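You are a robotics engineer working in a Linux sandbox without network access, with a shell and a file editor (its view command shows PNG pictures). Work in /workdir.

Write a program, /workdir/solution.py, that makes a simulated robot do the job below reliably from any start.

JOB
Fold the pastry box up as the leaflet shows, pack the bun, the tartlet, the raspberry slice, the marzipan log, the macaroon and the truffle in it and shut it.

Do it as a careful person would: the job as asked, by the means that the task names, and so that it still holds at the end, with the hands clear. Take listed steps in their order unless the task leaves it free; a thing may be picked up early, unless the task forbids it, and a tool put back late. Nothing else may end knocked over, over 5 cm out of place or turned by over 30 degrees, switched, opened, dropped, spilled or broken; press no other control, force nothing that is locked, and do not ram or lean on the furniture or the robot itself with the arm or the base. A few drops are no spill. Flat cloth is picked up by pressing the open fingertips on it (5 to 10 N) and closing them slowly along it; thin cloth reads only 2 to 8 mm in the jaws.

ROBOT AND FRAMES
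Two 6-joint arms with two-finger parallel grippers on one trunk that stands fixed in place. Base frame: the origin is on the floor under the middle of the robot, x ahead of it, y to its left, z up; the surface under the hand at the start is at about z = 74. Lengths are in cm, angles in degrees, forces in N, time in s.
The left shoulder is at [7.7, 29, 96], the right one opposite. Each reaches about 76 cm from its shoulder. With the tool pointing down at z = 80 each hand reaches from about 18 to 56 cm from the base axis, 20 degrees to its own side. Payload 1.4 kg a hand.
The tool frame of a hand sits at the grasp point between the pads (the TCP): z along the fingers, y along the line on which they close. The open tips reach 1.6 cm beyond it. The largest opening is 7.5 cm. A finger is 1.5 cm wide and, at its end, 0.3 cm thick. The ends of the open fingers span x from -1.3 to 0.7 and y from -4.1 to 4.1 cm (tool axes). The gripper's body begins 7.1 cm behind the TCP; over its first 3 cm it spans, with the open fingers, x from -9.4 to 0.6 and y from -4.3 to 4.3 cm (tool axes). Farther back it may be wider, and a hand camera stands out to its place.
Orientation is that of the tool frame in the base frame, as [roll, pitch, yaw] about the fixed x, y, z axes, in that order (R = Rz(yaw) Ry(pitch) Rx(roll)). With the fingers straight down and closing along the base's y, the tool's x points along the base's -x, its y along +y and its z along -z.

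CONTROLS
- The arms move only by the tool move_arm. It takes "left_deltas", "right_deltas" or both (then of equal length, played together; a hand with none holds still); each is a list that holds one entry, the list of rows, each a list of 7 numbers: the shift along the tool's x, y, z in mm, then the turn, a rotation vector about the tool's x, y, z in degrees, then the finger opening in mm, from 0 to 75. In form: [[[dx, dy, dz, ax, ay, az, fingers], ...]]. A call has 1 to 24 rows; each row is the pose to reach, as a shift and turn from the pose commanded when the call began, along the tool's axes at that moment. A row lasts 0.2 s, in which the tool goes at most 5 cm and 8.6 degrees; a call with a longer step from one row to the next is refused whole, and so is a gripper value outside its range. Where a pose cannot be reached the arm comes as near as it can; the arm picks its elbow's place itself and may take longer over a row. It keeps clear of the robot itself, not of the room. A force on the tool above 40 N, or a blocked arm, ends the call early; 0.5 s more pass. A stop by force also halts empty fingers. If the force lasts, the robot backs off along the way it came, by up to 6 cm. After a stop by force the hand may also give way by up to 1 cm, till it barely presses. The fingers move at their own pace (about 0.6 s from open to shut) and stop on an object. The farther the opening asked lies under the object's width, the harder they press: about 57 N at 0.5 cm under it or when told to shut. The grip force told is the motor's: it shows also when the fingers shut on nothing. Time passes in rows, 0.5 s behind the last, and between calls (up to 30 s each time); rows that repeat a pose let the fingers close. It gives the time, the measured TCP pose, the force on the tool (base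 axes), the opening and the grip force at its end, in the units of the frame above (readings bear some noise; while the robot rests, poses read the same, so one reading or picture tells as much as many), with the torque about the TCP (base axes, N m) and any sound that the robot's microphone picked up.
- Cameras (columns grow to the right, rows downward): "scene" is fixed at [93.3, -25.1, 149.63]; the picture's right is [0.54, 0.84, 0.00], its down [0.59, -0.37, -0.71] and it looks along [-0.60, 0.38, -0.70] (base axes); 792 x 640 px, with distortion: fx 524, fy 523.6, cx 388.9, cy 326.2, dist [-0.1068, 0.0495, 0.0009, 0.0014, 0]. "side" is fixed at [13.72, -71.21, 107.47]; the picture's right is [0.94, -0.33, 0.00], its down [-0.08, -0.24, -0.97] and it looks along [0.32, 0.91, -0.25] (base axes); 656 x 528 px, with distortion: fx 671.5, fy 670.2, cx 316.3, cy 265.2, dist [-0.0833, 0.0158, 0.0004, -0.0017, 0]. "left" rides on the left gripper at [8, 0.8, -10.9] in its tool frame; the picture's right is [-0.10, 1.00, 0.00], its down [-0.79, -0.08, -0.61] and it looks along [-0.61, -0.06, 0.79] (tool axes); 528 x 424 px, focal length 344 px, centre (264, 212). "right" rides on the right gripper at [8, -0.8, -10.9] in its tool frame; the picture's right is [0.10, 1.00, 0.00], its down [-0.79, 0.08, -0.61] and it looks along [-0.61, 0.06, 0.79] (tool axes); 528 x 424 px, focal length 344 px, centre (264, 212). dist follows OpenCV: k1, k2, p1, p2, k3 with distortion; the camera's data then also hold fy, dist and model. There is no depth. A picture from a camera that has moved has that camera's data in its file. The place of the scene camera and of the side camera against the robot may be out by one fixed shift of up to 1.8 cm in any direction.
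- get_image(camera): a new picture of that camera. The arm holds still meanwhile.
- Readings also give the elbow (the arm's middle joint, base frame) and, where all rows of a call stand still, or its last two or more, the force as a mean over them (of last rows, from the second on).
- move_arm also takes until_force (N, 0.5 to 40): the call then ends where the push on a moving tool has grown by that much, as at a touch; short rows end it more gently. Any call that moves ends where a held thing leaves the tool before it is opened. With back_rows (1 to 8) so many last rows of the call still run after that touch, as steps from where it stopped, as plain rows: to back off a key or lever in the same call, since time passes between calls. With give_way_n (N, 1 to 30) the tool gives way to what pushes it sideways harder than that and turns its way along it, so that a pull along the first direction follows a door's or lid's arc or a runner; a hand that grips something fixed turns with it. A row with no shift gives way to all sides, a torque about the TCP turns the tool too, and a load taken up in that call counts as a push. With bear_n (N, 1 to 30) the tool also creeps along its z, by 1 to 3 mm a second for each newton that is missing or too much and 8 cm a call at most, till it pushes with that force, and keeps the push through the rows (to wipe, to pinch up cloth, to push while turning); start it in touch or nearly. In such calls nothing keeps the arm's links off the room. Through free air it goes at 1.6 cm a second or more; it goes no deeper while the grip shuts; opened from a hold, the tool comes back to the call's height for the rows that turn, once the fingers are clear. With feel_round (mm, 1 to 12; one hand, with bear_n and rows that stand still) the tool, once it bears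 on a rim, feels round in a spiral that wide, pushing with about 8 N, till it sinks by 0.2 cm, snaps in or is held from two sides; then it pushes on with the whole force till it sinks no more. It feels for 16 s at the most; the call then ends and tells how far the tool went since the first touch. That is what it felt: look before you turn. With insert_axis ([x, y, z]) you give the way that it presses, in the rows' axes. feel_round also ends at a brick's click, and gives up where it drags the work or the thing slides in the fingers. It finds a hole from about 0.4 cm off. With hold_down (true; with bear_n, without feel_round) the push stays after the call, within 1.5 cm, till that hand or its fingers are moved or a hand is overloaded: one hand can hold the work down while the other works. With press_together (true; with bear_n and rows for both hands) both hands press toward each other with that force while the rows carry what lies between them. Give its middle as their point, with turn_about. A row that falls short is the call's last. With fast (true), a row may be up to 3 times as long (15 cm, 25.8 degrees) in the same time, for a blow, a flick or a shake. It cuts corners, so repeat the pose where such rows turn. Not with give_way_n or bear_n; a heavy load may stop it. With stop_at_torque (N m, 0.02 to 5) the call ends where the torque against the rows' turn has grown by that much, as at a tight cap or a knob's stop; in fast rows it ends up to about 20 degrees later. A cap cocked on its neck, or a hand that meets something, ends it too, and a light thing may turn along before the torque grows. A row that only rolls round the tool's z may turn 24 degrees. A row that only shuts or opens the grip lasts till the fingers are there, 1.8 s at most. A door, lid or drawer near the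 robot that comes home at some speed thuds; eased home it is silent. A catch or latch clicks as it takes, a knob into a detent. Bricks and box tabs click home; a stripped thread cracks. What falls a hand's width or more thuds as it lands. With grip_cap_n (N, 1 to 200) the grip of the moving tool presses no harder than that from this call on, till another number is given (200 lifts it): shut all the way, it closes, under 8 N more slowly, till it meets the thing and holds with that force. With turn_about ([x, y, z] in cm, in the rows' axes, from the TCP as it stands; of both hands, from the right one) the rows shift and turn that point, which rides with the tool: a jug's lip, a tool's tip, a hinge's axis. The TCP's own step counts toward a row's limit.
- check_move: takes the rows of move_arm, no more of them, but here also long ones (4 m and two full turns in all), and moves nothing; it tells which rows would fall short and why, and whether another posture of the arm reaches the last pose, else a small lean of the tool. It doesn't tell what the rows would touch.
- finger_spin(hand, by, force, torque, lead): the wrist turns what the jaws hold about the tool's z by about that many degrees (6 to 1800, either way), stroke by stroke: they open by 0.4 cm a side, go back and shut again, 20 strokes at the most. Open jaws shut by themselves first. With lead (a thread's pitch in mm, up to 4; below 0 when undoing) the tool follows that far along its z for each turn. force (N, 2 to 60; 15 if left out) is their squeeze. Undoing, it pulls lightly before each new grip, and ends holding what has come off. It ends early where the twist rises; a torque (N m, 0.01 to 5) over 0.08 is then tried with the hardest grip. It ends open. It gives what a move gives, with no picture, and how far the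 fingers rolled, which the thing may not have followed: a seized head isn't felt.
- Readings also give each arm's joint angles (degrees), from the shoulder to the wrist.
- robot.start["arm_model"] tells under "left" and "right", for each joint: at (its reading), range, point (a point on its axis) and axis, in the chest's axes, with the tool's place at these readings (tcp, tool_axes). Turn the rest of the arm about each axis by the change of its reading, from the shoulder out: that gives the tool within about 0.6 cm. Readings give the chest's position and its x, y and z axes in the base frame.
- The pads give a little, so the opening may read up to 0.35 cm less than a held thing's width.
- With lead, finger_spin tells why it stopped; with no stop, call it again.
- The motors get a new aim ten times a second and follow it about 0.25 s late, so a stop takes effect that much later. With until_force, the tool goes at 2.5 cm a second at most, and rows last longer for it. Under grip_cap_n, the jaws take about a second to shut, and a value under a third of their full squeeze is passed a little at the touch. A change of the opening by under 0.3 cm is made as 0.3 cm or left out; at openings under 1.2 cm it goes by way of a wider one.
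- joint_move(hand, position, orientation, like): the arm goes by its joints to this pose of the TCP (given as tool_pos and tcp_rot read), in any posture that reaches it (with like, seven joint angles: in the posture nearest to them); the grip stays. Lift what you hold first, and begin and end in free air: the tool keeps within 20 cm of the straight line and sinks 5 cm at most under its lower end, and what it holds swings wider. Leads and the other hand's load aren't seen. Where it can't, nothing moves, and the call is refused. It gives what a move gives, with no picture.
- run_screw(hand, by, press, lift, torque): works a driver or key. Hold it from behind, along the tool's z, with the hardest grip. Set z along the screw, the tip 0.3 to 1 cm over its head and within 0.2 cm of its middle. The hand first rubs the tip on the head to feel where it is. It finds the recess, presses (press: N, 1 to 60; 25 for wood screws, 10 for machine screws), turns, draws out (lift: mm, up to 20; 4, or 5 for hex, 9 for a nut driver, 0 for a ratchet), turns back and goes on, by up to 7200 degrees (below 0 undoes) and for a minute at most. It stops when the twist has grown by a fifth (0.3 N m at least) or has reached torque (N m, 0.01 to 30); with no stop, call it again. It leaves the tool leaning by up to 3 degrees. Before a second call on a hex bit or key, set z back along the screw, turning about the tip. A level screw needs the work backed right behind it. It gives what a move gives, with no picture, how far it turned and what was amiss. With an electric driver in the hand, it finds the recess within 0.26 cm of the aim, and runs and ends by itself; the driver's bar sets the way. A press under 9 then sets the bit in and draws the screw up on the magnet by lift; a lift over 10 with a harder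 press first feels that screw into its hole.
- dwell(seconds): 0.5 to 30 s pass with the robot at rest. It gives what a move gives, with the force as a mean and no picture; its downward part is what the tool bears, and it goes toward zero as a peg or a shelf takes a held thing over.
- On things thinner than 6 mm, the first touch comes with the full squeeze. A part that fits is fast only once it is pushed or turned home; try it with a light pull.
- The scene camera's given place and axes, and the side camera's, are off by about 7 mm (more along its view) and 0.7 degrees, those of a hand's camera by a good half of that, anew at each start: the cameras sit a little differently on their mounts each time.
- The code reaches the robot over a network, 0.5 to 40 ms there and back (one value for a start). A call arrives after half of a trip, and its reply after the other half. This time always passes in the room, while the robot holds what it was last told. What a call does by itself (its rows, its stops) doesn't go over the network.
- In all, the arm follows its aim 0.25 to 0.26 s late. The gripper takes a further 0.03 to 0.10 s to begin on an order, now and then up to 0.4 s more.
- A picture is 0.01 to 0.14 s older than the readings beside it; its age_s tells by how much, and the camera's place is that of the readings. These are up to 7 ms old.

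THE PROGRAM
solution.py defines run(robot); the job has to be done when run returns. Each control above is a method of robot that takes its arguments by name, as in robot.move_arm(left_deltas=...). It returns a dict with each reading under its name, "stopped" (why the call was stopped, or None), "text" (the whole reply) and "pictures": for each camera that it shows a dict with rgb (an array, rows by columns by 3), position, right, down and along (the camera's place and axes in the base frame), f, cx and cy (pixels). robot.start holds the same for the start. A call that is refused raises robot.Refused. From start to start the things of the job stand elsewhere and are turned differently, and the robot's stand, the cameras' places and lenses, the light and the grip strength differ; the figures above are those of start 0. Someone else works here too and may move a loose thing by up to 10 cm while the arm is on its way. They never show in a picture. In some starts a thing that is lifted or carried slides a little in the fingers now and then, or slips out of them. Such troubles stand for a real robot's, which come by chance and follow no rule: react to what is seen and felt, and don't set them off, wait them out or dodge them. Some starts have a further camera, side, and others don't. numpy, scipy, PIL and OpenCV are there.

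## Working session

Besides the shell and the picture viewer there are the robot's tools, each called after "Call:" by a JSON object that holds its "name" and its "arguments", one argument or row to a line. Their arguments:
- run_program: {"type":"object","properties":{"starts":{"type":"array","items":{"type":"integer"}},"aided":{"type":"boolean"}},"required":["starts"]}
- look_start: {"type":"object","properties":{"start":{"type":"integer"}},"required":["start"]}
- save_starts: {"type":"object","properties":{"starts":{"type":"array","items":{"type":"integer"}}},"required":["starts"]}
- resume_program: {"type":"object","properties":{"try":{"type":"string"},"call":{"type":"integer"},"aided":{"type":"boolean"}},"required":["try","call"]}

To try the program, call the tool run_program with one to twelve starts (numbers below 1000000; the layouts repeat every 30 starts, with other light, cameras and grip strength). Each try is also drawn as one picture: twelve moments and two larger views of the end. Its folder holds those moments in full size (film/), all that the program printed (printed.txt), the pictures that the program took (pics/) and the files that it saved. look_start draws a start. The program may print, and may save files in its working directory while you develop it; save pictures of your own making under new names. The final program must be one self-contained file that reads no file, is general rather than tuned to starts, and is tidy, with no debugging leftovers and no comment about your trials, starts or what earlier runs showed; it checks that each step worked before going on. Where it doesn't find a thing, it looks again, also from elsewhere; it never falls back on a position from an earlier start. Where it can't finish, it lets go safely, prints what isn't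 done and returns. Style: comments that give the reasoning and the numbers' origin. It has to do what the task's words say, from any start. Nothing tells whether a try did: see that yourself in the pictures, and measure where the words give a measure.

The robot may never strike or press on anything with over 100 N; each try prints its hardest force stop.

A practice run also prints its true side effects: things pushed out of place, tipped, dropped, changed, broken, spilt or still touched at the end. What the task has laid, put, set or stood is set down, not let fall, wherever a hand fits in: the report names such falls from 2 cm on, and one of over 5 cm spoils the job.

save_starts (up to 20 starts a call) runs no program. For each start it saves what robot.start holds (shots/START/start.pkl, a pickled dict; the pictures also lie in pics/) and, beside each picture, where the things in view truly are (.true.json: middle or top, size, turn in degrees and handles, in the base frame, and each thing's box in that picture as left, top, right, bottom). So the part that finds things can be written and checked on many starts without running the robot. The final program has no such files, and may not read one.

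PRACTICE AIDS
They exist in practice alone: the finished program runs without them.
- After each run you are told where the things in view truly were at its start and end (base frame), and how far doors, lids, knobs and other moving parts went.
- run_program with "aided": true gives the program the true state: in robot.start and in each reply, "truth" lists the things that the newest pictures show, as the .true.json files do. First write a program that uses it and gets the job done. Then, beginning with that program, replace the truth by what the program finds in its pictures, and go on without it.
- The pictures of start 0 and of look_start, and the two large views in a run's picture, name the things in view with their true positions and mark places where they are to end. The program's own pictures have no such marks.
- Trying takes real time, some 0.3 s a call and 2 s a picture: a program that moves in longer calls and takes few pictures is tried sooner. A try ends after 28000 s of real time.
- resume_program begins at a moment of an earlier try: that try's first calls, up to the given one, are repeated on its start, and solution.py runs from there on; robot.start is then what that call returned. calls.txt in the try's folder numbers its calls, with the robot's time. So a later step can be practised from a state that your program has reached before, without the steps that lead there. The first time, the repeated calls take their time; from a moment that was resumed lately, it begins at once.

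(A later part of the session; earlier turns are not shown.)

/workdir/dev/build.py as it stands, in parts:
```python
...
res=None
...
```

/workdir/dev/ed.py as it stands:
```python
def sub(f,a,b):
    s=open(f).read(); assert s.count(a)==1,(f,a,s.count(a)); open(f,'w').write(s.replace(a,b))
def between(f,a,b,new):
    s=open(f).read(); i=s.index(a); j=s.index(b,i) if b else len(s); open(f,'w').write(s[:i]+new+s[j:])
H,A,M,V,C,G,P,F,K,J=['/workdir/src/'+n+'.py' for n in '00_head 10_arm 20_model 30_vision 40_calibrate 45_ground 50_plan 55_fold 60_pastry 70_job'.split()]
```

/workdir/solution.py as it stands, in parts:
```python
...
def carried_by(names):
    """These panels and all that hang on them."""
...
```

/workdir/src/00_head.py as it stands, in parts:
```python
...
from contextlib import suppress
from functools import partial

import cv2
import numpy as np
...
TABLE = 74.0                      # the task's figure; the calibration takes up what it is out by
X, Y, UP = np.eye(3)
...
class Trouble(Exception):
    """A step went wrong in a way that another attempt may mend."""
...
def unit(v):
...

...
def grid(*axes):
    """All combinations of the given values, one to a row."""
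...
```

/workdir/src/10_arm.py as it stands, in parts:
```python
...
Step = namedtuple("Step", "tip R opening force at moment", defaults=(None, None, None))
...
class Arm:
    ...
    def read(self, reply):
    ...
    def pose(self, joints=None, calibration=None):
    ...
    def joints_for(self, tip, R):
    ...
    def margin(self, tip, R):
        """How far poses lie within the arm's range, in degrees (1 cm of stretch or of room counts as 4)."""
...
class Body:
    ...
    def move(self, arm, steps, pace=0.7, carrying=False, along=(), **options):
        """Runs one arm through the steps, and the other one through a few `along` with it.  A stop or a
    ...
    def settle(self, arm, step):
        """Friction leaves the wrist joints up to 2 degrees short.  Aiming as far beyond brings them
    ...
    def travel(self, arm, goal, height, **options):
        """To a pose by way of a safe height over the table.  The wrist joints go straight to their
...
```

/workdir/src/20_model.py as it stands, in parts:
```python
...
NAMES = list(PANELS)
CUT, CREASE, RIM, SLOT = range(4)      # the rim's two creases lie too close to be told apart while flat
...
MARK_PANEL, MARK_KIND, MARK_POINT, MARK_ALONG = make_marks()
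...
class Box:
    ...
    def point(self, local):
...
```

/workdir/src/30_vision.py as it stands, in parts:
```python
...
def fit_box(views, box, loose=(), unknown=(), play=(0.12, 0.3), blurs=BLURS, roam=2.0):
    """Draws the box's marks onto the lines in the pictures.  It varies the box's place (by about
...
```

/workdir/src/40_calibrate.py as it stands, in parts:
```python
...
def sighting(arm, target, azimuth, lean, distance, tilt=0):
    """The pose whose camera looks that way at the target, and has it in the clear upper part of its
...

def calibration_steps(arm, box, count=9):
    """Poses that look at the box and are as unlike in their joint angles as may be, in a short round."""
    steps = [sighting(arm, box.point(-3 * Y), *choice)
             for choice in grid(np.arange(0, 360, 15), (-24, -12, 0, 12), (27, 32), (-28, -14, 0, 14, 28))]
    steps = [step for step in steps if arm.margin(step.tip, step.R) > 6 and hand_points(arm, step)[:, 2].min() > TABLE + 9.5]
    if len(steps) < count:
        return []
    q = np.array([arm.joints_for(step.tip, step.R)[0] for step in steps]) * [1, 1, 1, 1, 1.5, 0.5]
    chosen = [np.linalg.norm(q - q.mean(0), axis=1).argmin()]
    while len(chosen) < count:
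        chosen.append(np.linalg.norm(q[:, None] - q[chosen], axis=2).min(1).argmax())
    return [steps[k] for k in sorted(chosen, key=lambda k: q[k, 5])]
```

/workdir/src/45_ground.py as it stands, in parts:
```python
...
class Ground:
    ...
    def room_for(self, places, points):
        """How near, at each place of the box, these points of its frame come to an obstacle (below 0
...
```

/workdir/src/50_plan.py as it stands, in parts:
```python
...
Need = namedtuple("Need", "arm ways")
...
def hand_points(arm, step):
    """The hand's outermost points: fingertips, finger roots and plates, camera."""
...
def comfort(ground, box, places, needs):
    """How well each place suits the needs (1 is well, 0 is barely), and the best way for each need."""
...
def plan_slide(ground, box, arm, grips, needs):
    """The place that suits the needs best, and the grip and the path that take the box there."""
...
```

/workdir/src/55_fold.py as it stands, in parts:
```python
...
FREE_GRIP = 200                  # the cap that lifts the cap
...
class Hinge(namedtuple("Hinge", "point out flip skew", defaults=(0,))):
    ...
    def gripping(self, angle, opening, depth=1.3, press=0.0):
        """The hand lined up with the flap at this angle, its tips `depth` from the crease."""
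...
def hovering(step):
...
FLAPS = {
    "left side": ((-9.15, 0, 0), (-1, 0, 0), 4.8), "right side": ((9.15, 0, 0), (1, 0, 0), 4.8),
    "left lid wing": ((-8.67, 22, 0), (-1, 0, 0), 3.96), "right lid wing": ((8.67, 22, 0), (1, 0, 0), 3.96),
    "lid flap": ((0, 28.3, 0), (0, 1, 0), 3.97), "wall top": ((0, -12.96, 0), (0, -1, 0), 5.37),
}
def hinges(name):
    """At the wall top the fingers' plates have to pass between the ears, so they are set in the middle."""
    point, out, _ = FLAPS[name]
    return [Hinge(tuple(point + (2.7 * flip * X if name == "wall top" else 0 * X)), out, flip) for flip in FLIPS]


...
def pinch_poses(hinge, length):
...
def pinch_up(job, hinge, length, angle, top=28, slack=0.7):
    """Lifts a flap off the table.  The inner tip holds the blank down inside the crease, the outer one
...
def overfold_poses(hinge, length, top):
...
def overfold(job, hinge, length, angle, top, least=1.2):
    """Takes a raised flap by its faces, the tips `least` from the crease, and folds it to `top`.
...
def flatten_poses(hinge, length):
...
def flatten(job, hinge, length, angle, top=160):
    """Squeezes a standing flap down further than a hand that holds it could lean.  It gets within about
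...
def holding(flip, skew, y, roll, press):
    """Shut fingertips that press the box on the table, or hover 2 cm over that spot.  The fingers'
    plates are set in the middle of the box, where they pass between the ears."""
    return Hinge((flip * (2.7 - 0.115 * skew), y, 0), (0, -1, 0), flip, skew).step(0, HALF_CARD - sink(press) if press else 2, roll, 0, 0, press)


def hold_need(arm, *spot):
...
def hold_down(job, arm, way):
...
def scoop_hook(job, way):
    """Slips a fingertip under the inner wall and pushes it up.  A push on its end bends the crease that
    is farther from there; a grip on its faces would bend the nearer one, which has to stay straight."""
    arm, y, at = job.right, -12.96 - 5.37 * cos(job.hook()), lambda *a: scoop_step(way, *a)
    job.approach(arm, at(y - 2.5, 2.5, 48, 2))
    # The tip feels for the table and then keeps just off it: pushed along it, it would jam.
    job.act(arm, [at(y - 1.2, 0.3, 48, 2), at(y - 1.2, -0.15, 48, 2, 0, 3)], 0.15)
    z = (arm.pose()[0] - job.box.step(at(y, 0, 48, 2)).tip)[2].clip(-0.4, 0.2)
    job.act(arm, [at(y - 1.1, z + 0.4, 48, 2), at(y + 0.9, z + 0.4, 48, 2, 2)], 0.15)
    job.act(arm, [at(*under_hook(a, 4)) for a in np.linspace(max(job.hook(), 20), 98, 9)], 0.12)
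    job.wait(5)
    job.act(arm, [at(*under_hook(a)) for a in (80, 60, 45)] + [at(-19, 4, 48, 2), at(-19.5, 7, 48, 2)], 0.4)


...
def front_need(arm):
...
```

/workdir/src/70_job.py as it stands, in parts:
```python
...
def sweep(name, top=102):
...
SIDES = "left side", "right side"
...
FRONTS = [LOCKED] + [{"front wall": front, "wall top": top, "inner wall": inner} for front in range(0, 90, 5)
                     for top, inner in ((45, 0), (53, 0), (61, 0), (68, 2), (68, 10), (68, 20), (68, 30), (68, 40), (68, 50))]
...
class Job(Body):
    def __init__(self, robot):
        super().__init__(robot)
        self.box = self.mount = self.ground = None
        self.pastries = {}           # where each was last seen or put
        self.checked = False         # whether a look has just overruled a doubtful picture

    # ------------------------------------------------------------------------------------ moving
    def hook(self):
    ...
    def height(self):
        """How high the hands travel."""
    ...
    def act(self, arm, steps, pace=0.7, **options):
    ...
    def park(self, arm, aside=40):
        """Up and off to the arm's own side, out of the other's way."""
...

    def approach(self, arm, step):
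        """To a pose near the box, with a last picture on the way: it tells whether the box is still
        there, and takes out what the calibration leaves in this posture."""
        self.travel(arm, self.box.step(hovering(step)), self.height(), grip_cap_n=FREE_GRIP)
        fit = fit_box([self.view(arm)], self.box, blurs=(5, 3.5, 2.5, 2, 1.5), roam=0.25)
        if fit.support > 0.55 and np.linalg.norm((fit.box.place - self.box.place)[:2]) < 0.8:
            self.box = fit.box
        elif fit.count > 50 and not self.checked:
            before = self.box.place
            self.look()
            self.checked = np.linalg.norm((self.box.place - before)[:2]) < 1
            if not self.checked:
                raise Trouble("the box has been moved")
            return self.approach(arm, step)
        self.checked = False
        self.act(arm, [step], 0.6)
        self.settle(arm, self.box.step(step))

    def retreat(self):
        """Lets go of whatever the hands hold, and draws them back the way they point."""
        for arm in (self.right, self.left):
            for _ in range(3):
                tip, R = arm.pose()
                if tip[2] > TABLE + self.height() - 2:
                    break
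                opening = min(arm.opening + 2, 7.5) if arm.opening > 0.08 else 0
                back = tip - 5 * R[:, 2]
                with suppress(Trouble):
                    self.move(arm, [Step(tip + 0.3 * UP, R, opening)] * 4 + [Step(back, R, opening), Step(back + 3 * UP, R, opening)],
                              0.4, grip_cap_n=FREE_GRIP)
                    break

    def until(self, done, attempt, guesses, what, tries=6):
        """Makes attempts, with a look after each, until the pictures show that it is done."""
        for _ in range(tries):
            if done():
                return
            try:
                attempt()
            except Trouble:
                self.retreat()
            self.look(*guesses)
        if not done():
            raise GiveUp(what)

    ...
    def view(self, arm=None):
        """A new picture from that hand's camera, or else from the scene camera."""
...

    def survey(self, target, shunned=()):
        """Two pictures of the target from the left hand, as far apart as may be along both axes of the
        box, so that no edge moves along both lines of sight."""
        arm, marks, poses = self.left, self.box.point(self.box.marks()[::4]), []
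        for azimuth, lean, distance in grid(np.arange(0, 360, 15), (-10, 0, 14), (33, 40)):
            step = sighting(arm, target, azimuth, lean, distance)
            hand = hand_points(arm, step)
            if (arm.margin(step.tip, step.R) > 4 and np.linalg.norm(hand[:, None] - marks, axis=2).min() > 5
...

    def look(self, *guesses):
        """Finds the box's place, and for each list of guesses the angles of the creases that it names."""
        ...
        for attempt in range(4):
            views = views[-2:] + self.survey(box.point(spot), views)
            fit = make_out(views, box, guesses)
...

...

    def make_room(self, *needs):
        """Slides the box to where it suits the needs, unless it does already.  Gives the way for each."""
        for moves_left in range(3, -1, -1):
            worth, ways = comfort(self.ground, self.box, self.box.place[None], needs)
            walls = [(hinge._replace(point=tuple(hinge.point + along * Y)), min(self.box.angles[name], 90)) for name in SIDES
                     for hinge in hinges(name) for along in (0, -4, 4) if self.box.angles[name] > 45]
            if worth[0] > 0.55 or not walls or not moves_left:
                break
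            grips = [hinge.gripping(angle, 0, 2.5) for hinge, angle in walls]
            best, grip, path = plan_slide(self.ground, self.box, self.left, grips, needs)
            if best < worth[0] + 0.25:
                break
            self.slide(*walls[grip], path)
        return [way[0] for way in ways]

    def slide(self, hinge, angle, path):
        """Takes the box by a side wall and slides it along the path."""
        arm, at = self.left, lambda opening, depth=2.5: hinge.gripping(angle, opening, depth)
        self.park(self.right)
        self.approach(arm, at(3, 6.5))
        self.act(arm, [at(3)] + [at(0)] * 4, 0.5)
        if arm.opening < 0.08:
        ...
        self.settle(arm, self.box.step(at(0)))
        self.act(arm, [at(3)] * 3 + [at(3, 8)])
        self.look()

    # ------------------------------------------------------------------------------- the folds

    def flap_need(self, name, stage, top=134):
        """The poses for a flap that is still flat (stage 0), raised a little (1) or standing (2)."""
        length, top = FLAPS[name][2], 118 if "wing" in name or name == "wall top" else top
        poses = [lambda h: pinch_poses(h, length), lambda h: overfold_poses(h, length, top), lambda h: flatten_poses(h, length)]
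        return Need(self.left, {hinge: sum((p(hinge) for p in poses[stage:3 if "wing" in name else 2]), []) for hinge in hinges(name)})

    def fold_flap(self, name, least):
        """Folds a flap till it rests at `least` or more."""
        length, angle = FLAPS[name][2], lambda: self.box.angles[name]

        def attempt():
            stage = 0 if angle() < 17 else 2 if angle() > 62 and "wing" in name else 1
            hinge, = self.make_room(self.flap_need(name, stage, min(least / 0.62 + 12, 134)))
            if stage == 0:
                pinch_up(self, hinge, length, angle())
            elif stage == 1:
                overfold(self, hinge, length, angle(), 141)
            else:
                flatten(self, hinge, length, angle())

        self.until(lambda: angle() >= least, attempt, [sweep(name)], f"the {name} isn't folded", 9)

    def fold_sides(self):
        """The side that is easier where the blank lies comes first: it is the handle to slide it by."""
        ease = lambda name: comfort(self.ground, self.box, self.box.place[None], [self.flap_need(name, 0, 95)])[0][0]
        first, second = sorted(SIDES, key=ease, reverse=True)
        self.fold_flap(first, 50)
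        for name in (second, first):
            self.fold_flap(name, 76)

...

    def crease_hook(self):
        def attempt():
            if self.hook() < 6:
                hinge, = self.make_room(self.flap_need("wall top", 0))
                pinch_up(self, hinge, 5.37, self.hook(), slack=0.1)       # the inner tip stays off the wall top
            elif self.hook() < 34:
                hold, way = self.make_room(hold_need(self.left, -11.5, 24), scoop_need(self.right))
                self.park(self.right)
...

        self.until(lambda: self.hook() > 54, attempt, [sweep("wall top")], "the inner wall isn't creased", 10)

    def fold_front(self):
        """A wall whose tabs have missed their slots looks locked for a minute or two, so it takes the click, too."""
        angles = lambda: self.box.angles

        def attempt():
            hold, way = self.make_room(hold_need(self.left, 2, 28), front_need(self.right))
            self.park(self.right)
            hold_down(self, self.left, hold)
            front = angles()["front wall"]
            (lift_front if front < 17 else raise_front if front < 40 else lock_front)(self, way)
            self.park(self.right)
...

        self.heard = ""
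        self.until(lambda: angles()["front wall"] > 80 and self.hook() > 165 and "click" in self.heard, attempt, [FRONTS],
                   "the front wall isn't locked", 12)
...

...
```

```bash
cd /workdir && cat > /tmp/e.py <<'EOF'
exec(open('dev/ed.py').read())
between(J,'    def approach(self','    def retreat','''    def approach(self, arm, step):
        """To a pose near the box, with a last picture on the way: it tells whether the box is still
        there, and takes out what the calibration leaves in this posture.  If a closer look brings the
        hand back to the same spot, that picture's doubt is overruled."""
        hover = self.box.step(hovering(step))
        self.travel(arm, hover, self.height(), grip_cap_n=FREE_GRIP)
        fit = fit_box([self.view(arm)], self.box, blurs=(5, 3.5, 2.5, 2, 1.5), roam=0.25)
        if fit.support > 0.55 and np.linalg.norm((fit.box.place - self.box.place)[:2]) < 0.8:
            self.box = fit.box
        elif fit.count > 50 and all(np.linalg.norm(hover.tip - tip) > 1.5 for tip in self.doubted[-3:]):
            self.doubted.append(hover.tip)
            raise Trouble("the box seems to have been moved")
        self.act(arm, [step], 0.6)
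        self.settle(arm, self.box.step(step))

''')
sub(J,'''        self.checked = False         # whether a look has just overruled a doubtful picture
''','''        self.doubted = []            # the spots from which the box didn't look as expected
        self.checked = False         # whether a look has just shown that the box has stayed
''')
between(J,'    def retreat','    def until','''    def retreat(self):
        """Lets go of whatever the hands hold, and draws them back the way they point.  Once they have
        room they open wide, lest a folded wall spring apart between them and come along."""
        for arm in (self.right, self.left):
            for _ in range(3):
                tip, R = arm.pose()
                if tip[2] > TABLE + self.height() - 2:
                    break
                loose, wide = (min(arm.opening + 2, 7.5), 7.5) if arm.opening > 0.08 else (0, 0)
                back = lambda far, up, opening: Step(tip - far * R[:, 2] + up * UP, R, opening)
                with suppress(Trouble):
                    self.move(arm, [back(0, 0.3, loose)] * 4 + [back(2, 0.3, loose)] + [back(2, 0.3, wide)] * 3
                              + [back(5, 0, wide), back(5, 3, wide)], 0.4, grip_cap_n=FREE_GRIP)
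                    break

''')
# survey
between(J,'    def survey','    def look(','''    def survey(self, target, wanted, shunned=()):
        """Two pictures of the target from the left hand that show the wanted points, as far apart as may be
        along both axes of the box, so that no edge moves along both lines of sight."""
        arm, marks, poses = self.left, self.box.point(self.box.marks()[::4]), []
        for azimuth, lean, distance in grid(np.arange(0, 360, 15), (-10, 0, 14), (33, 40)):
            step = sighting(arm, target, azimuth, lean, distance)
            hand, eye = hand_points(arm, step), step.tip + step.R @ arm.camera_place
            if (arm.margin(step.tip, step.R) > 4 and np.linalg.norm(hand[:, None] - marks, axis=2).min() > 5
                    and self.ground.room_for(np.zeros((1, 3)), hand - TABLE * UP)[0] > 4
                    and all(np.linalg.norm(step.tip - view.tip) > 6 for view in shunned)):
                shown = in_picture((wanted - eye) @ step.R @ arm.camera_axes).mean()
                poses.append((step, unit(target - eye) @ self.box.R * (33 / distance) ** 0.5, shown))
        if not poses:
            return []
        steps, ways, shown = zip(*poses)
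        worth = np.prod(abs(np.array(ways)[:, None] - ways)[..., :2], -1) * (np.outer(shown, shown) + 0.01) ** 2
        views = []
        for step in sorted((steps[k] for k in np.unravel_index(worth.argmax(), worth.shape)),
                           key=lambda step: abs(arm.joints_for(step.tip, step.R)[0] - arm.joints).max()):
            with suppress(Trouble):
                self.travel(arm, step, self.height(), grip_cap_n=FREE_GRIP)
            views.append(self.view(arm))
        return views

''')
sub(J,'''        with suppress(Trouble):
            self.park(self.right)
        views, box = [], self.box
''','''        wanted = np.isin(MARK_PANEL, [NAMES.index(name) for name in creases or NAMES]) & (MARK_KIND == CUT)
        with suppress(Trouble):
            self.park(self.right)
        views, box = [], self.box
''')
sub(J,'self.survey(box.point(spot), views)','self.survey(box.point(spot), box.point(box.marks()[wanted]), views)')
sub(C,'''def calibration_steps''','''def in_picture(points):
    """Whether points, given in a hand camera's axes, show in its picture, clear of the hand and its shut fingers."""
    u, v = (points[:, :2] / points[:, 2:]).T
    return (abs(u) < 0.72) & (v > -0.57) & (v < 0.3) & (abs(u) > 0.55 * v + 0.14)


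def calibration_steps''')
# make_room
between(J,'    def make_room','    def slide','''    def make_room(self, *needs):
        """Slides the box to where it suits the needs, unless it does already.  Gives the way for each.
        A slide ends up to 0.7 cm off its aim, so in a tight place the next one would do no better."""
        for enough in (0.55, 0.2, 0.05, -np.inf):
            worth, ways = comfort(self.ground, self.box, self.box.place[None], needs)
            walls = [(hinge._replace(point=tuple(hinge.point + along * Y)), min(self.box.angles[name], 90)) for name in SIDES
                     for hinge in hinges(name) for along in (0, -4, 4) if self.box.angles[name] > 45]
            if worth[0] > enough or not walls:
                break
            grips = [hinge.gripping(angle, 0, 2.5) for hinge, angle in walls]
            best, grip, path = plan_slide(self.ground, self.box, self.left, grips, needs)
            if best < worth[0] + 0.25 or worth[0] > 0.2 and np.linalg.norm((path[-1] - path[0]) * [1, 1, 0.3]) < 2:
                break
            try:
                self.slide(*walls[grip], path)
            except Trouble:
                self.retreat()
            self.look()
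        return [way[0] for way in ways]

''')
sub(J,'''        self.act(arm, [at(3)] * 3 + [at(3, 8)])
        self.look()
''','''        self.act(arm, [at(3)] * 3 + [at(3, 8)])
''')
between(J,'    def flap_need','    def fold_sides','''    def flap_need(self, name, stage, top=134):
        """The poses for a flap that is still flat (stage 0), raised a little (1) or standing (2)."""
        length, top = FLAPS[name][2], 118 if "wing" in name or name == "wall top" else top
        poses = [lambda h: pinch_poses(h, length), lambda h: overfold_poses(h, length, top), lambda h: flatten_poses(h, length)]
        poses = poses[stage:3 if "wing" in name or stage == 2 else 2]
        return Need(self.left, {hinge: sum((p(hinge) for p in poses), []) for hinge in hinges(name)})

    def fold_flap(self, name, least):
        """Folds a flap till it rests at `least` or more.  Pinches alone leave it under 48 degrees, and
        only a flap that stands can be straddled to flatten it."""
        length, angle, guesses = FLAPS[name][2], lambda: self.box.angles[name], sweep(name, 49)

        def attempt():
            stage = 0 if angle() < 17 else 2 if least > 80 and angle() > (62 if "wing" in name else 70) else 1
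            if stage:
                guesses[:] = sweep(name)
            hinge, = self.make_room(self.flap_need(name, stage, min(least / 0.62 + 12, 134)))
            if stage == 0:
                pinch_up(self, hinge, length, angle())
            elif stage == 1:
                overfold(self, hinge, length, angle(), 141)
            else:
                flatten(self, hinge, length, angle())

        self.until(lambda: angle() >= least, attempt, [guesses], f"the {name} isn't folded", 9)

''')
sub(J,'''        """The side that is easier where the blank lies comes first: it is the handle to slide it by."""''',
'''        """The side that is easier where the blank lies comes first: it is the handle to slide it by.
        Sides that lean out would lift the ears' ends into the way of the front wall's rim."""''')
sub(J,'self.fold_flap(name, 76)','self.fold_flap(name, 84)')
sub(J,'''    def crease_hook(self):
        def attempt():
            if self.hook() < 6:
''','''    def crease_hook(self):
        """A fingertip goes surely under an edge raised by 14 degrees, and at times under one raised by 6."""
        enough = cycle((14, 14, 14, 6))

        def attempt():
            if self.hook() < next(enough):
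''')
sub(J,'''[sweep("wall top")], "the inner wall isn't creased", 10)''','''[sweep("wall top")], "the inner wall isn't creased", 14)''')
sub(H,'from functools import partial\n','from functools import partial\nfrom itertools import cycle\n')
sub(F,'[at(y - 1.1, z + 0.4, 48, 2), at(y + 0.9, z + 0.4, 48, 2, 2)]','[at(y - 1.1, z + 0.45, 48, 2), at(y + 0.9, z + 0.45, 48, 2, 2)]')
sub(J,'''        angles = lambda: self.box.angles

        def attempt():
            hold, way = self.make_room(hold_need(self.left, 2, 28), front_need(self.right))
            self.park(self.right)
            hold_down(self, self.left, hold)
            front = angles()["front wall"]
''','''        angles, guesses = lambda: self.box.angles, [guess for guess in FRONTS if guess["inner wall"] <= 10]

        def attempt():
            front = angles()["front wall"]
            if front >= 40:
                guesses[:] = FRONTS
            hold, way = self.make_room(hold_need(self.left, 2, 28), front_need(self.right))
            self.park(self.right)
            hold_down(self, self.left, hold)
''')
sub(J,'attempt, [FRONTS],','attempt, [guesses],')
sub(F,'2.7 * flip * X','2.4 * flip * X'); sub(F,'(2.7 - 0.115 * skew)','(2.4 - 0.115 * skew)')
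EOF
python /tmp/e.py && cat src/65_pack.py src/60_pastry.py
```

```text
# ----------------------------------------------------------------------------------------- packing

GENTLE_GRIP = 3.5                # half of what dents a pastry, and ten times its weight
EMPTY = 1                        # fingers that read less than this hold no pastry
HOVER = 4.7                      # from here the camera sees a pastry whole, ahead of the fingers
OVER_BOARD, OVER_WALL = 4.3, 6.3  # how high a pastry's foot is carried: 1.3 cm over the others, and over the rim


def grip_step(place, heading, lean, opening, up=0):
    """The fingertips just over a pastry's foot; friction keeps them 0.3 cm higher.  The hand leans outward,
    which adds to its reach and lifts the fingers' slanted edge clear of the walls."""
    R = turn(UP, heading) @ turn(Y, -lean) @ DOWN
    return Step(place[:3] + (0.75 + up) * UP + R @ [0.15, 0, 0.45], R, opening)


def clearance(arm, step, points):
    """How far the points stay from the wedge of the fingers and from the camera."""
    local = (points - step.tip) @ step.R
    x, y, z = local.T
    wedge = np.max([z, x - 0.7, (1.28 * z - 0.6 - x) / 1.62, -9.4 - x, (abs(y) + 0.36 * z - step.opening / 2 - 0.3) / 1.06, abs(y) - 5], 0)
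    return min(wedge.min(), np.linalg.norm(local - arm.camera_place, axis=1).min() - 3)


def slot_of(name):
    return np.array([*PASTRIES[name].slot, HALF_CARD, 90])


def put_need(arm, box, name):
    """The headings and leans in which a hand has room to let go of a pastry in its slot.  The wedge
    is drawn a little large, and a light touch only nudges the box."""
    earlier = list(PASTRIES)[:list(PASTRIES).index(name)]
    points = np.concatenate([box.marks()] + [points_of(other, slot_of(other)) for other in earlier])
    ways = {(90 + off, lean): grip_step(slot_of(name), 90 + off, lean, PASTRIES[name].width + 0.5)
            for off in ((0, -10, 10) if name in LONG else (0, -12, 12, -24, 24)) for lean in (28, 34, 22, 38, 16, 10)}
    room = {way: clearance(arm, step, points) for way, step in ways.items()}
    return Need(arm, {way: [step, hovering(step)] for way, step in ways.items() if room[way] > min(max(room.values()), 0.1) - 0.5})


def pack_needs(job):
    """The back row is the hardest to reach."""
    return [put_need(job.right, job.box, name) for name, pastry in PASTRIES.items() if pastry.slot[1] > 0]


def choose_grip(job, name, place):
    """How well a pastry can be had (below 0 it can't), and the headings and leans to take it and to put
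    it in.  It swivels in the soft grip as it lands, so the two leans may differ; and closing fingers
    turn a long one straight, so they may be set a little askew."""
    arm, box = job.right, job.box
    points = np.concatenate([box.point(box.marks())] + [points_of(*item) for item in job.pastries.items() if item[0] != name])
    ease = lambda *steps: min(min(arm.margin(step.tip, step.R) for step in steps) / 4, 1)
    puts = {way: ease(*map(box.step, steps)) - abs(way[0] - 90) / 200 - abs(way[1] - 26) / 300
            for way, steps in put_need(arm, box, name).ways.items()}
    options = []
    for heading, askew in grid((place[3], place[3] + 180), range(-24, 25, 8)) if name in LONG else grid(range(0, 360, 10), [0]):
        for lean in range(-26, 43, 4):
            step, hover = (grip_step(place, heading + askew, lean, PASTRIES[name].width + 2.2, up) for up in (0, HOVER))
            worth = ease(step, hover)
            if worth > -1:
                worth = min(worth, clearance(arm, step, points) + 0.4) - abs(askew) / 80 - abs(arm.joints_for(step.tip, step.R)[0][5]) / 2000
                put = max(puts, key=lambda way: puts[way] - abs(way[1] - lean) / 90)
                options.append((worth + puts[put] - abs(put[1] - lean) / 90, worth, (heading + askew, lean), put))
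    return max(options)[1:] if options else (-1, None, None)


def pick_up(job, name, way):
    """A last picture from just over the pastry takes out what the calibration leaves.  Gives its place."""
    arm, width, place = job.right, PASTRIES[name].width, job.pastries[name]
    hover = grip_step(place, *way, 7.5, HOVER)
    job.travel(arm, hover, job.height(), grip_cap_n=FREE_GRIP)
    job.settle(arm, hover)
    view = job.view(arm)
    found = find_pastries(view, place, 2.5, job.box, 0.7 * SURE).get(name)
    if found is None or abs(sin(found[3] - place[3])) > 0.5:
        raise Trouble(f"the {name} has been moved")
    # The view is slanted, so along it an error in the hand's height shows as a shift: half of that is believed.
    shift, ahead = at_level(view, found, place[2])[:3] - place[:3], turn(UP, way[0])[:, 0]
    shift -= np.clip(shift @ ahead / 2, -0.6, 0.6) * ahead
    place = np.r_[place[:3] + shift, found[3]]
    at = lambda opening, up=0: grip_step(place, *way, opening, up)
    wide = min(width + 2.2 + (5.4 * abs(sin(way[0] - place[3])) if name in LONG else 0), 7.5)
    job.move(arm, [at(wide, HOVER), at(wide, 2.5)], 0.4)
    job.settle(arm, at(wide, 2.5))
    job.move(arm, [at(wide)], 0.2)
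    job.move(arm, [at(0)], grip_cap_n=GENTLE_GRIP)
    if not width - 1.7 < arm.opening < width + 0.9:       # the pads and the pastry give by up to 1.1 cm
        job.move(arm, [at(wide)] * 4 + [at(wide, HOVER)], 0.3)
        raise Trouble(f"the fingers missed the {name}")
    return place


def carry(job, goal):
    """To over the goal, no higher than need be."""
    arm, steps = job.right, []
    (tip, R), end = arm.pose(), arm.joints_for(goal.tip, goal.R)[0]
    count = int(max(abs(end - arm.joints).max() / 4, np.linalg.norm(goal.tip - tip) / 2)) + 1
    for share in np.linspace(0, 1, count + 1):
        p, R = arm.pose(arm.joints + share * (end - arm.joints))
        near = np.linalg.norm((p - job.box.origin)[:2]) < 19
        steps.append(Step(np.r_[p[:2], TABLE + 0.4 + (OVER_WALL if near else OVER_BOARD)], R, 0))
    over = goal._replace(tip=np.r_[goal.tip[:2], steps[-1].tip[2]])
    job.move(arm, steps + [over] * 2, 0.6, carrying=True)
    job.settle(arm, over)
    if arm.opening < EMPTY:
        raise Trouble("the pastry has slipped out")


def set_down(job, name, place, way):
    """Shutting the fingers again over it tells whether it has stayed down."""
    arm, at = job.right, lambda opening, up: grip_step(place, *way, opening, up)
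    for spare in (0.5, 1.2, 2):
        wide = max(PASTRIES[name].width, arm.opening) + spare
        job.move(arm, [at(0, 1.7), at(0, -0.1)], 0.25, carrying=True)
        job.move(arm, [at(wide, -0.1)] * 4)
        job.move(arm, [at(wide, 2.5), at(wide, OVER_WALL)], 0.25)
        job.move(arm, [at(0, OVER_WALL)])
        if arm.opening < EMPTY:
            break
    job.pastries[name] = place


# ------------------------------------------------------------------------------------ the pastries

def circle(radius, z, step=20):
    return np.array([(radius * cos(a), radius * sin(a), z) for a in range(0, 360, step)])


# A pastry has points that span its shape, patches of points with the colours that they may show, and
# points round it, all from the middle of its foot with x along it.  A colour is log brightness (less
# the board's), log(red / green) and log(green / blue).
Pastry = namedtuple("Pastry", "width slot shape patches ring")


def round_pastry(slot, profile, colours, *patches):
    radius, top = np.max(profile, 0)
    skin = np.r_[circle(0.55 * radius, top - 0.15, 45), circle(0.82 * radius, 1.5, 30)]
    return Pastry(2 * radius, slot, np.concatenate([circle(*ring) for ring in profile]), [(skin, colours), *patches],
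                  circle(radius + 0.5, 0, 24))


def long_pastry(slot, section, colours, ends):
    """5.4 cm long, with the given cross section."""
    half, top = section.max(0)[:2]
    rows = lambda *xs: grid(xs, np.array([-0.75, -0.25, 0.25, 0.75]) * half, [0.85 * top])
    ring = np.r_[grid((-2.2, -1.1, 0, 1.1, 2.2), (-half - 0.55, half + 0.55), [0]), grid((-3.3, 3.3), (-1, 0, 1), [0])]
    return Pastry(2 * half, slot, np.array([(x, y, z) for x in (-2.7, 2.7) for y, z, _ in section]),
                  [(rows(-1.3, -0.45, 0.45, 1.3), colours), (rows(-2.4, -2, 2, 2.4), ends)], ring)


# Second colours are those in shade or in glare.
CRUST, ICING, CUSTARD = [(.42, .28, .58), (0, .3, .7)], [(.8, .05, .08)], [(.55, .15, 1.2), (.75, .1, .65)]
PINK, GREEN, ALMOND = [(.85, .3, -.07), (.9, .17, -.03)], [(.58, -.15, .49)], [(.62, .15, .33)]
CHOCOLATE, GLAZE = [(-.25, .29, .28)], [(-.35, .31, .32), (.25, .07, .1)]
# The slots leave a finger's room between the pastries, and keep them clear of the lid's wings and flap.
PASTRIES = {
    "bun": round_pastry((-4.3, 3), [(2.2, 0), (2.5, .5), (2.4, 1.2), (1.7, 1.8), (.9, 2)], CRUST, (circle(0.35, 2, 60), ICING)),
    "tartlet": round_pastry((-4.3, -3.1), [(2.1, 0), (2.5, 1.6)], CUSTARD),
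    "raspberry slice": long_pastry((0.9, -3), grid((-1.6, 1.6), (0, 1.8), [0]), PINK, PINK),
    "marzipan log": long_pastry((0.6, 3.4), (circle(1, 0, 30) + Y) * [1.3, 1.1, 0], GREEN, GLAZE),
    "macaroon": round_pastry((5.2, 2), [(1.9, 0), (1.9, .9), (1.4, 1.7), (.5, 2.2)], ALMOND),
    "truffle": round_pastry((5.4, -3.3), [(1.1, 0), (1.65, .7), (1.55, 1.4), (.7, 2.1)], CHOCOLATE),
}
LONG = "raspberry slice", "marzipan log"
BOARD_TOP = TABLE + 0.8
# What a pastry may lie on: the board, the table and the box's floor.
GROUNDS = np.array([(0, .17, .33), (.72, .08, .14), (-.1, .21, .43)])
LEVELS = np.array([BOARD_TOP, TABLE, TABLE + 2 * HALF_CARD])
SHADE = np.array([-0.5, 0, 0.05])
SURE = 0.19                      # pastries mostly score 0.3 to 0.7, and other things under 0.17


def points_of(name, place):
    """A pastry's shape at a place: x, y, z of its foot, and yaw."""
    return place[:3] + PASTRIES[name].shape @ turn(UP, place[3]).T


def like(seen, colours):
    """How well each row of pixels matches one of the colours, 0 to 1."""
    colours = np.float32(colours)[:, None, None]
    return np.exp(-0.5 * (((seen - colours) / ([0.3, 0.055, 0.08] + abs(colours) * [0, 0.05, 0.22])) ** 2).sum(-1).min(0)).mean(1)


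def ring_round(view, name, places):
    """Pixels just outside the pastry's outline: by its foot on the camera's side, and by its top beyond."""
    ring, sight = PASTRIES[name].ring @ yaw_turns(-places[:, 3]), (places[:, None, :3] - view.eye) * [1, 1, 0]
    beyond = (ring * sight).sum(2, keepdims=True) / np.linalg.norm(sight, axis=2, keepdims=True)
    return view.project(places[:, None, :3] + ring + np.clip(0.9 + beyond / 2, 0, 1.8) * UP)


def ground_of(rings):
    """The darker part of each ring, but for the darkest: at the board's edge that is still the board."""
    count = rings.shape[1]
    return np.take_along_axis(rings, rings[..., :1].argsort(1)[:, count // 4:count // 2 + 1], 1).mean(1)


def likeness(view, name, places, box):
    """For each ground and place, 0 to 1: how much more the top than what lies round it is coloured like
    that pastry.  What lies round it also tells the light, and something of the camera's cast."""
    points, colours = zip(*PASTRIES[name].patches)
    pixels = [ring_round(view, name, places)] + [view.project(places[:, None, :3] + p @ yaw_turns(-places[:, 3])) for p in points]
    clear = sample(view.free, np.concatenate(pixels, 1)).mean(1) ** 2
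    ring, *skins = (sample(view.colours, uv) for uv in pixels)
    boxed, round_it, scores = box.holds(places[:, :3]), ground_of(ring), []
    for ground, odds in zip(GROUNDS, (~boxed, 0.7 * ~boxed, boxed)):          # the board is likelier than the table
        cast = ((round_it - ground) * [1, 0.4, 0.4])[:, None]
        gains = [like(skin - cast, colour) - (colour is not ICING) * like(ring - cast, colour[:1]) for skin, colour in zip(skins, colours)]
        fitting = np.exp(-0.5 * (((round_it - ground)[:, 1:] / [0.12, 0.25]) ** 2).sum(1))
        scores.append(odds * clear * fitting * np.minimum(0.6 * gains[0] + 0.4 * gains[-1], 2 * gains[0]))
    return np.array(scores)


def outline_evidence(view, name, place, uv, normals, reach):
    """How much each pixel within reach along each normal looks like a pastry's edge: a sharp change of
    colour with ground outside it, be that in the light, in the pastry's shade, or the table beyond."""
    ring = ring_round(view, name, place[None])
    ground = np.median(sample(view.colours, ring)[0][np.argsort(-sample(view.free, ring)[0], kind="stable")[:11]], 0)
    lines = uv[:, None] + np.arange(-reach - 2, reach + 3)[None, :, None] * normals[:, None]
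    colours, free = sample(view.colours, lines), sample(view.free, lines)
    inside, outside = colours[:, :-4], colours[:, 4:]
    apart = lambda a, b: (((a - b) / [0.2, 0.05, 0.12]) ** 2).sum(-1)
    off = lambda a: np.min([apart(a, ground + other) for other in (0, SHADE / 2, SHADE, GROUNDS[1] - GROUNDS[0])], 0)
    strength = np.float32(apart(inside, outside) * (off(inside) > off(outside)) / (1 + (off(outside) / 4) ** 2))
    peak = cv2.dilate(strength, np.ones((1, 7), np.uint8))
    return strength ** 2 / ((1 + peak) * (peak + 1e-6)) * (free[:, 4:] > 0.9), free[:, reach + 2] > 0.9


def fit_pastry(view, name, start):
    """Draws the pastry's outline onto the picture.  Gives its place, and the share of the outline that shows."""
    place, spread = start.copy(), np.array([0.7, 0.7, 0.5, 10])
    scale = view.picture["f"] / np.linalg.norm(place[:3] - view.eye)
    for blur in np.array([0.4, 0.3, 0.25, 0.2, 0.15, 0.12]) * scale:
        hull = cv2.convexHull(np.float32(view.project(points_of(name, place))), returnPoints=False)[:, 0]

        def outline(at):
            corners = view.project(points_of(name, at)[hull])
            sides = np.roll(corners, -1, 0) - corners
            return (corners[:, None] + sides[:, None] * np.arange(0.1, 1, 0.2)[:, None]).reshape(-1, 2), sides.repeat(5, 0) / 5

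        uv, sides = outline(place)
        lengths = np.linalg.norm(sides, axis=1) + 1e-9
        normals = np.c_[sides[:, 1], -sides[:, 0]] / lengths[:, None]
        evidence, free = outline_evidence(view, name, place, uv, normals, int(3 * blur))
        offsets, trust = nearest_line(evidence, blur)
        J = np.array([((outline(place + 0.01 * e)[0] - uv) * normals).sum(1) for e in np.eye(4)]).T / 0.01
        weights = trust * lengths / scale / (2 * blur ** 2)
        place += np.linalg.solve(np.diag(spread ** -2.0) + J.T @ (J * weights[:, None]),
                                 (start - place) / spread ** 2 + J.T @ (weights * offsets)) * [1, 1, 1, name in LONG]
    return place, lengths @ (trust > 0.55) / max(lengths @ free, 0.7 * lengths.sum())


def at_level(view, place, level):
    """One picture tells the line of sight well and the range poorly, so the range is taken from the level."""
    ray = place[:3] + UP - view.eye
    return np.r_[place[:3] + ray * (level - place[2]) / ray[2], place[3]]


def candidates(view, name, spots, box):
    """The three places at these spots that look most like the pastry, each with how sure that is (0 to 1)."""
    long, found = name in LONG, []
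    places = np.concatenate([np.c_[spots, np.full(len(spots), yaw)] for yaw in ((0, 60, 120) if long else [0])])
    scores = likeness(view, name, places, box).max(0) if len(places) else [0]
    while len(found) < 3 and max(scores) > 0.1:
        near = places[scores.argmax()] + grid(*[np.linspace(-1, 1, 9)] * 2, [0], range(0, 180, 6) if long else [0])
        odds = likeness(view, name, near, box)
        ground, best = np.unravel_index(odds.argmax(), odds.shape)
        place, shown = fit_pastry(view, name, at_level(view, near[best], LEVELS[ground]))
        found.append((odds.max() * shown, name, at_level(view, place, LEVELS[ground])))
        scores[np.linalg.norm((places - near[best])[:, :2], axis=1) < 3.5] = 0
    return found


def spots_in_view(view, centre, span, box):
    spots = grid(*[c + np.arange(-span, span, 0.8) for c in centre[:2]], [BOARD_TOP])
    eye, tops = ((points - box.origin) @ box.R for points in (view.eye, spots + 1.5 * UP))
    return spots[(sample(view.free, view.project(spots + UP)[None])[0] > 0.9) & (ray_hits(eye, tops, *placements(box.angles)).min(0) > 1)]


def find_pastries(view, centre, span, box, least=SURE):
    """The places of the pastries that show within span of the centre.  The surest choose first, so that
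    none is taken for another."""
    spots, found = spots_in_view(view, centre, span, box), {}
    for sure, name, place in sorted((c for name in PASTRIES for c in candidates(view, name, spots, box)), key=lambda c: -c[0]):
        if sure > least and name not in found and all(np.linalg.norm((place - other)[:2]) > 3.5 for other in found.values()):
            found[name] = place
    return found
```

```bash
cd /workdir && cat > /tmp/e.py <<'EOF'
exec(open('dev/ed.py').read())
sub(F,'2.4 * flip * X','2.3 * flip * X'); sub(F,'(2.4 - 0.115 * skew)','(2.3 - 0.1 * skew)')
sub(J,'for name in creases or NAMES]','for name in carried_by(creases or ["base"])]')
EOF
python /tmp/e.py && cat dev/x3.py && python dev/build.py x3 && python -m pyflakes solution.py 2>&1 | head; cat dev/t34.py
```

```text
def main(job): stages(job,'bearings','shut')
python3.13: No module named pyflakes
# all looks of some runs, replayed: misreads
exec(open('/workdir/dev/off.py').read())
SH={'front wall':'F','wall top':'T','inner wall':'I','back wall':'B','lid':'L','lid flap':'LF','right side':'rS','left side':'lS','right front ear':'rFE','left front ear':'lFE','right back ear':'rBE','left back ear':'lBE','right lid wing':'rW','left lid wing':'lW'}
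def looks(run):
    txt=open(f'/workdir/runs/{run}/out.txt').read(); L={int(m[1]):m[0] for m in re.finditer(r'>> (\d+) look .*',txt)}
    S={e[0]:e[4] for e in load(run)}; prev=[]
    for n,c,v,b,arm in views(run):
        if c=='left':
            prev=prev[-1:]+[v]
            if n in L: yield n,list(prev),Box(S[n]['place'],S[n]['angles']),b,L[n]
if __name__=='__main__':
  run,n0,what=sys.argv[1],int(sys.argv[2]),sys.argv[3]
  for n,vs,b,t,line in looks(run):
    if n==n0:
        print(line); G=FRONTS if what=='F' else LIDS if what=='B' else sweep([k for k in SH if SH[k]==what][0],112); names=list(G[-1])
        f=fit_box(vs,b,unknown=names); sc=[(score_box(vs,Box(f.box.place,{**b.angles,**g}),(),3),g) for g in G]
        if len(names)==1: print(' '.join('%d:%.0f'%(g[names[0]],s) for s,g in sc))
        else: print([(round(s),list(g.values())[:3]) for s,g in sorted(sc,key=lambda x:-x[0])[:12]])
        tb=Box(f.box.place,{**b.angles,**{k:t.angles[k] for k in names}}); print('truth',score_box(vs,tb,(),3),score_box(vs,tb,(),2),'read',score_box(vs,make_out(vs,b,[G]).box,(),2))
        ims=[]
        for v in vs:
            im=v.rgb.copy(); m=visible_marks(v,tb,v.eye,v.axes); u=v.project(tb.point(tb.marks(m.points,m.panels)))
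            for p in u: cv2.circle(im,tuple(np.int32(p)),1,(0,255,255),-1)
            ims.append(im)
        tile(ims,2,1.4); break
```

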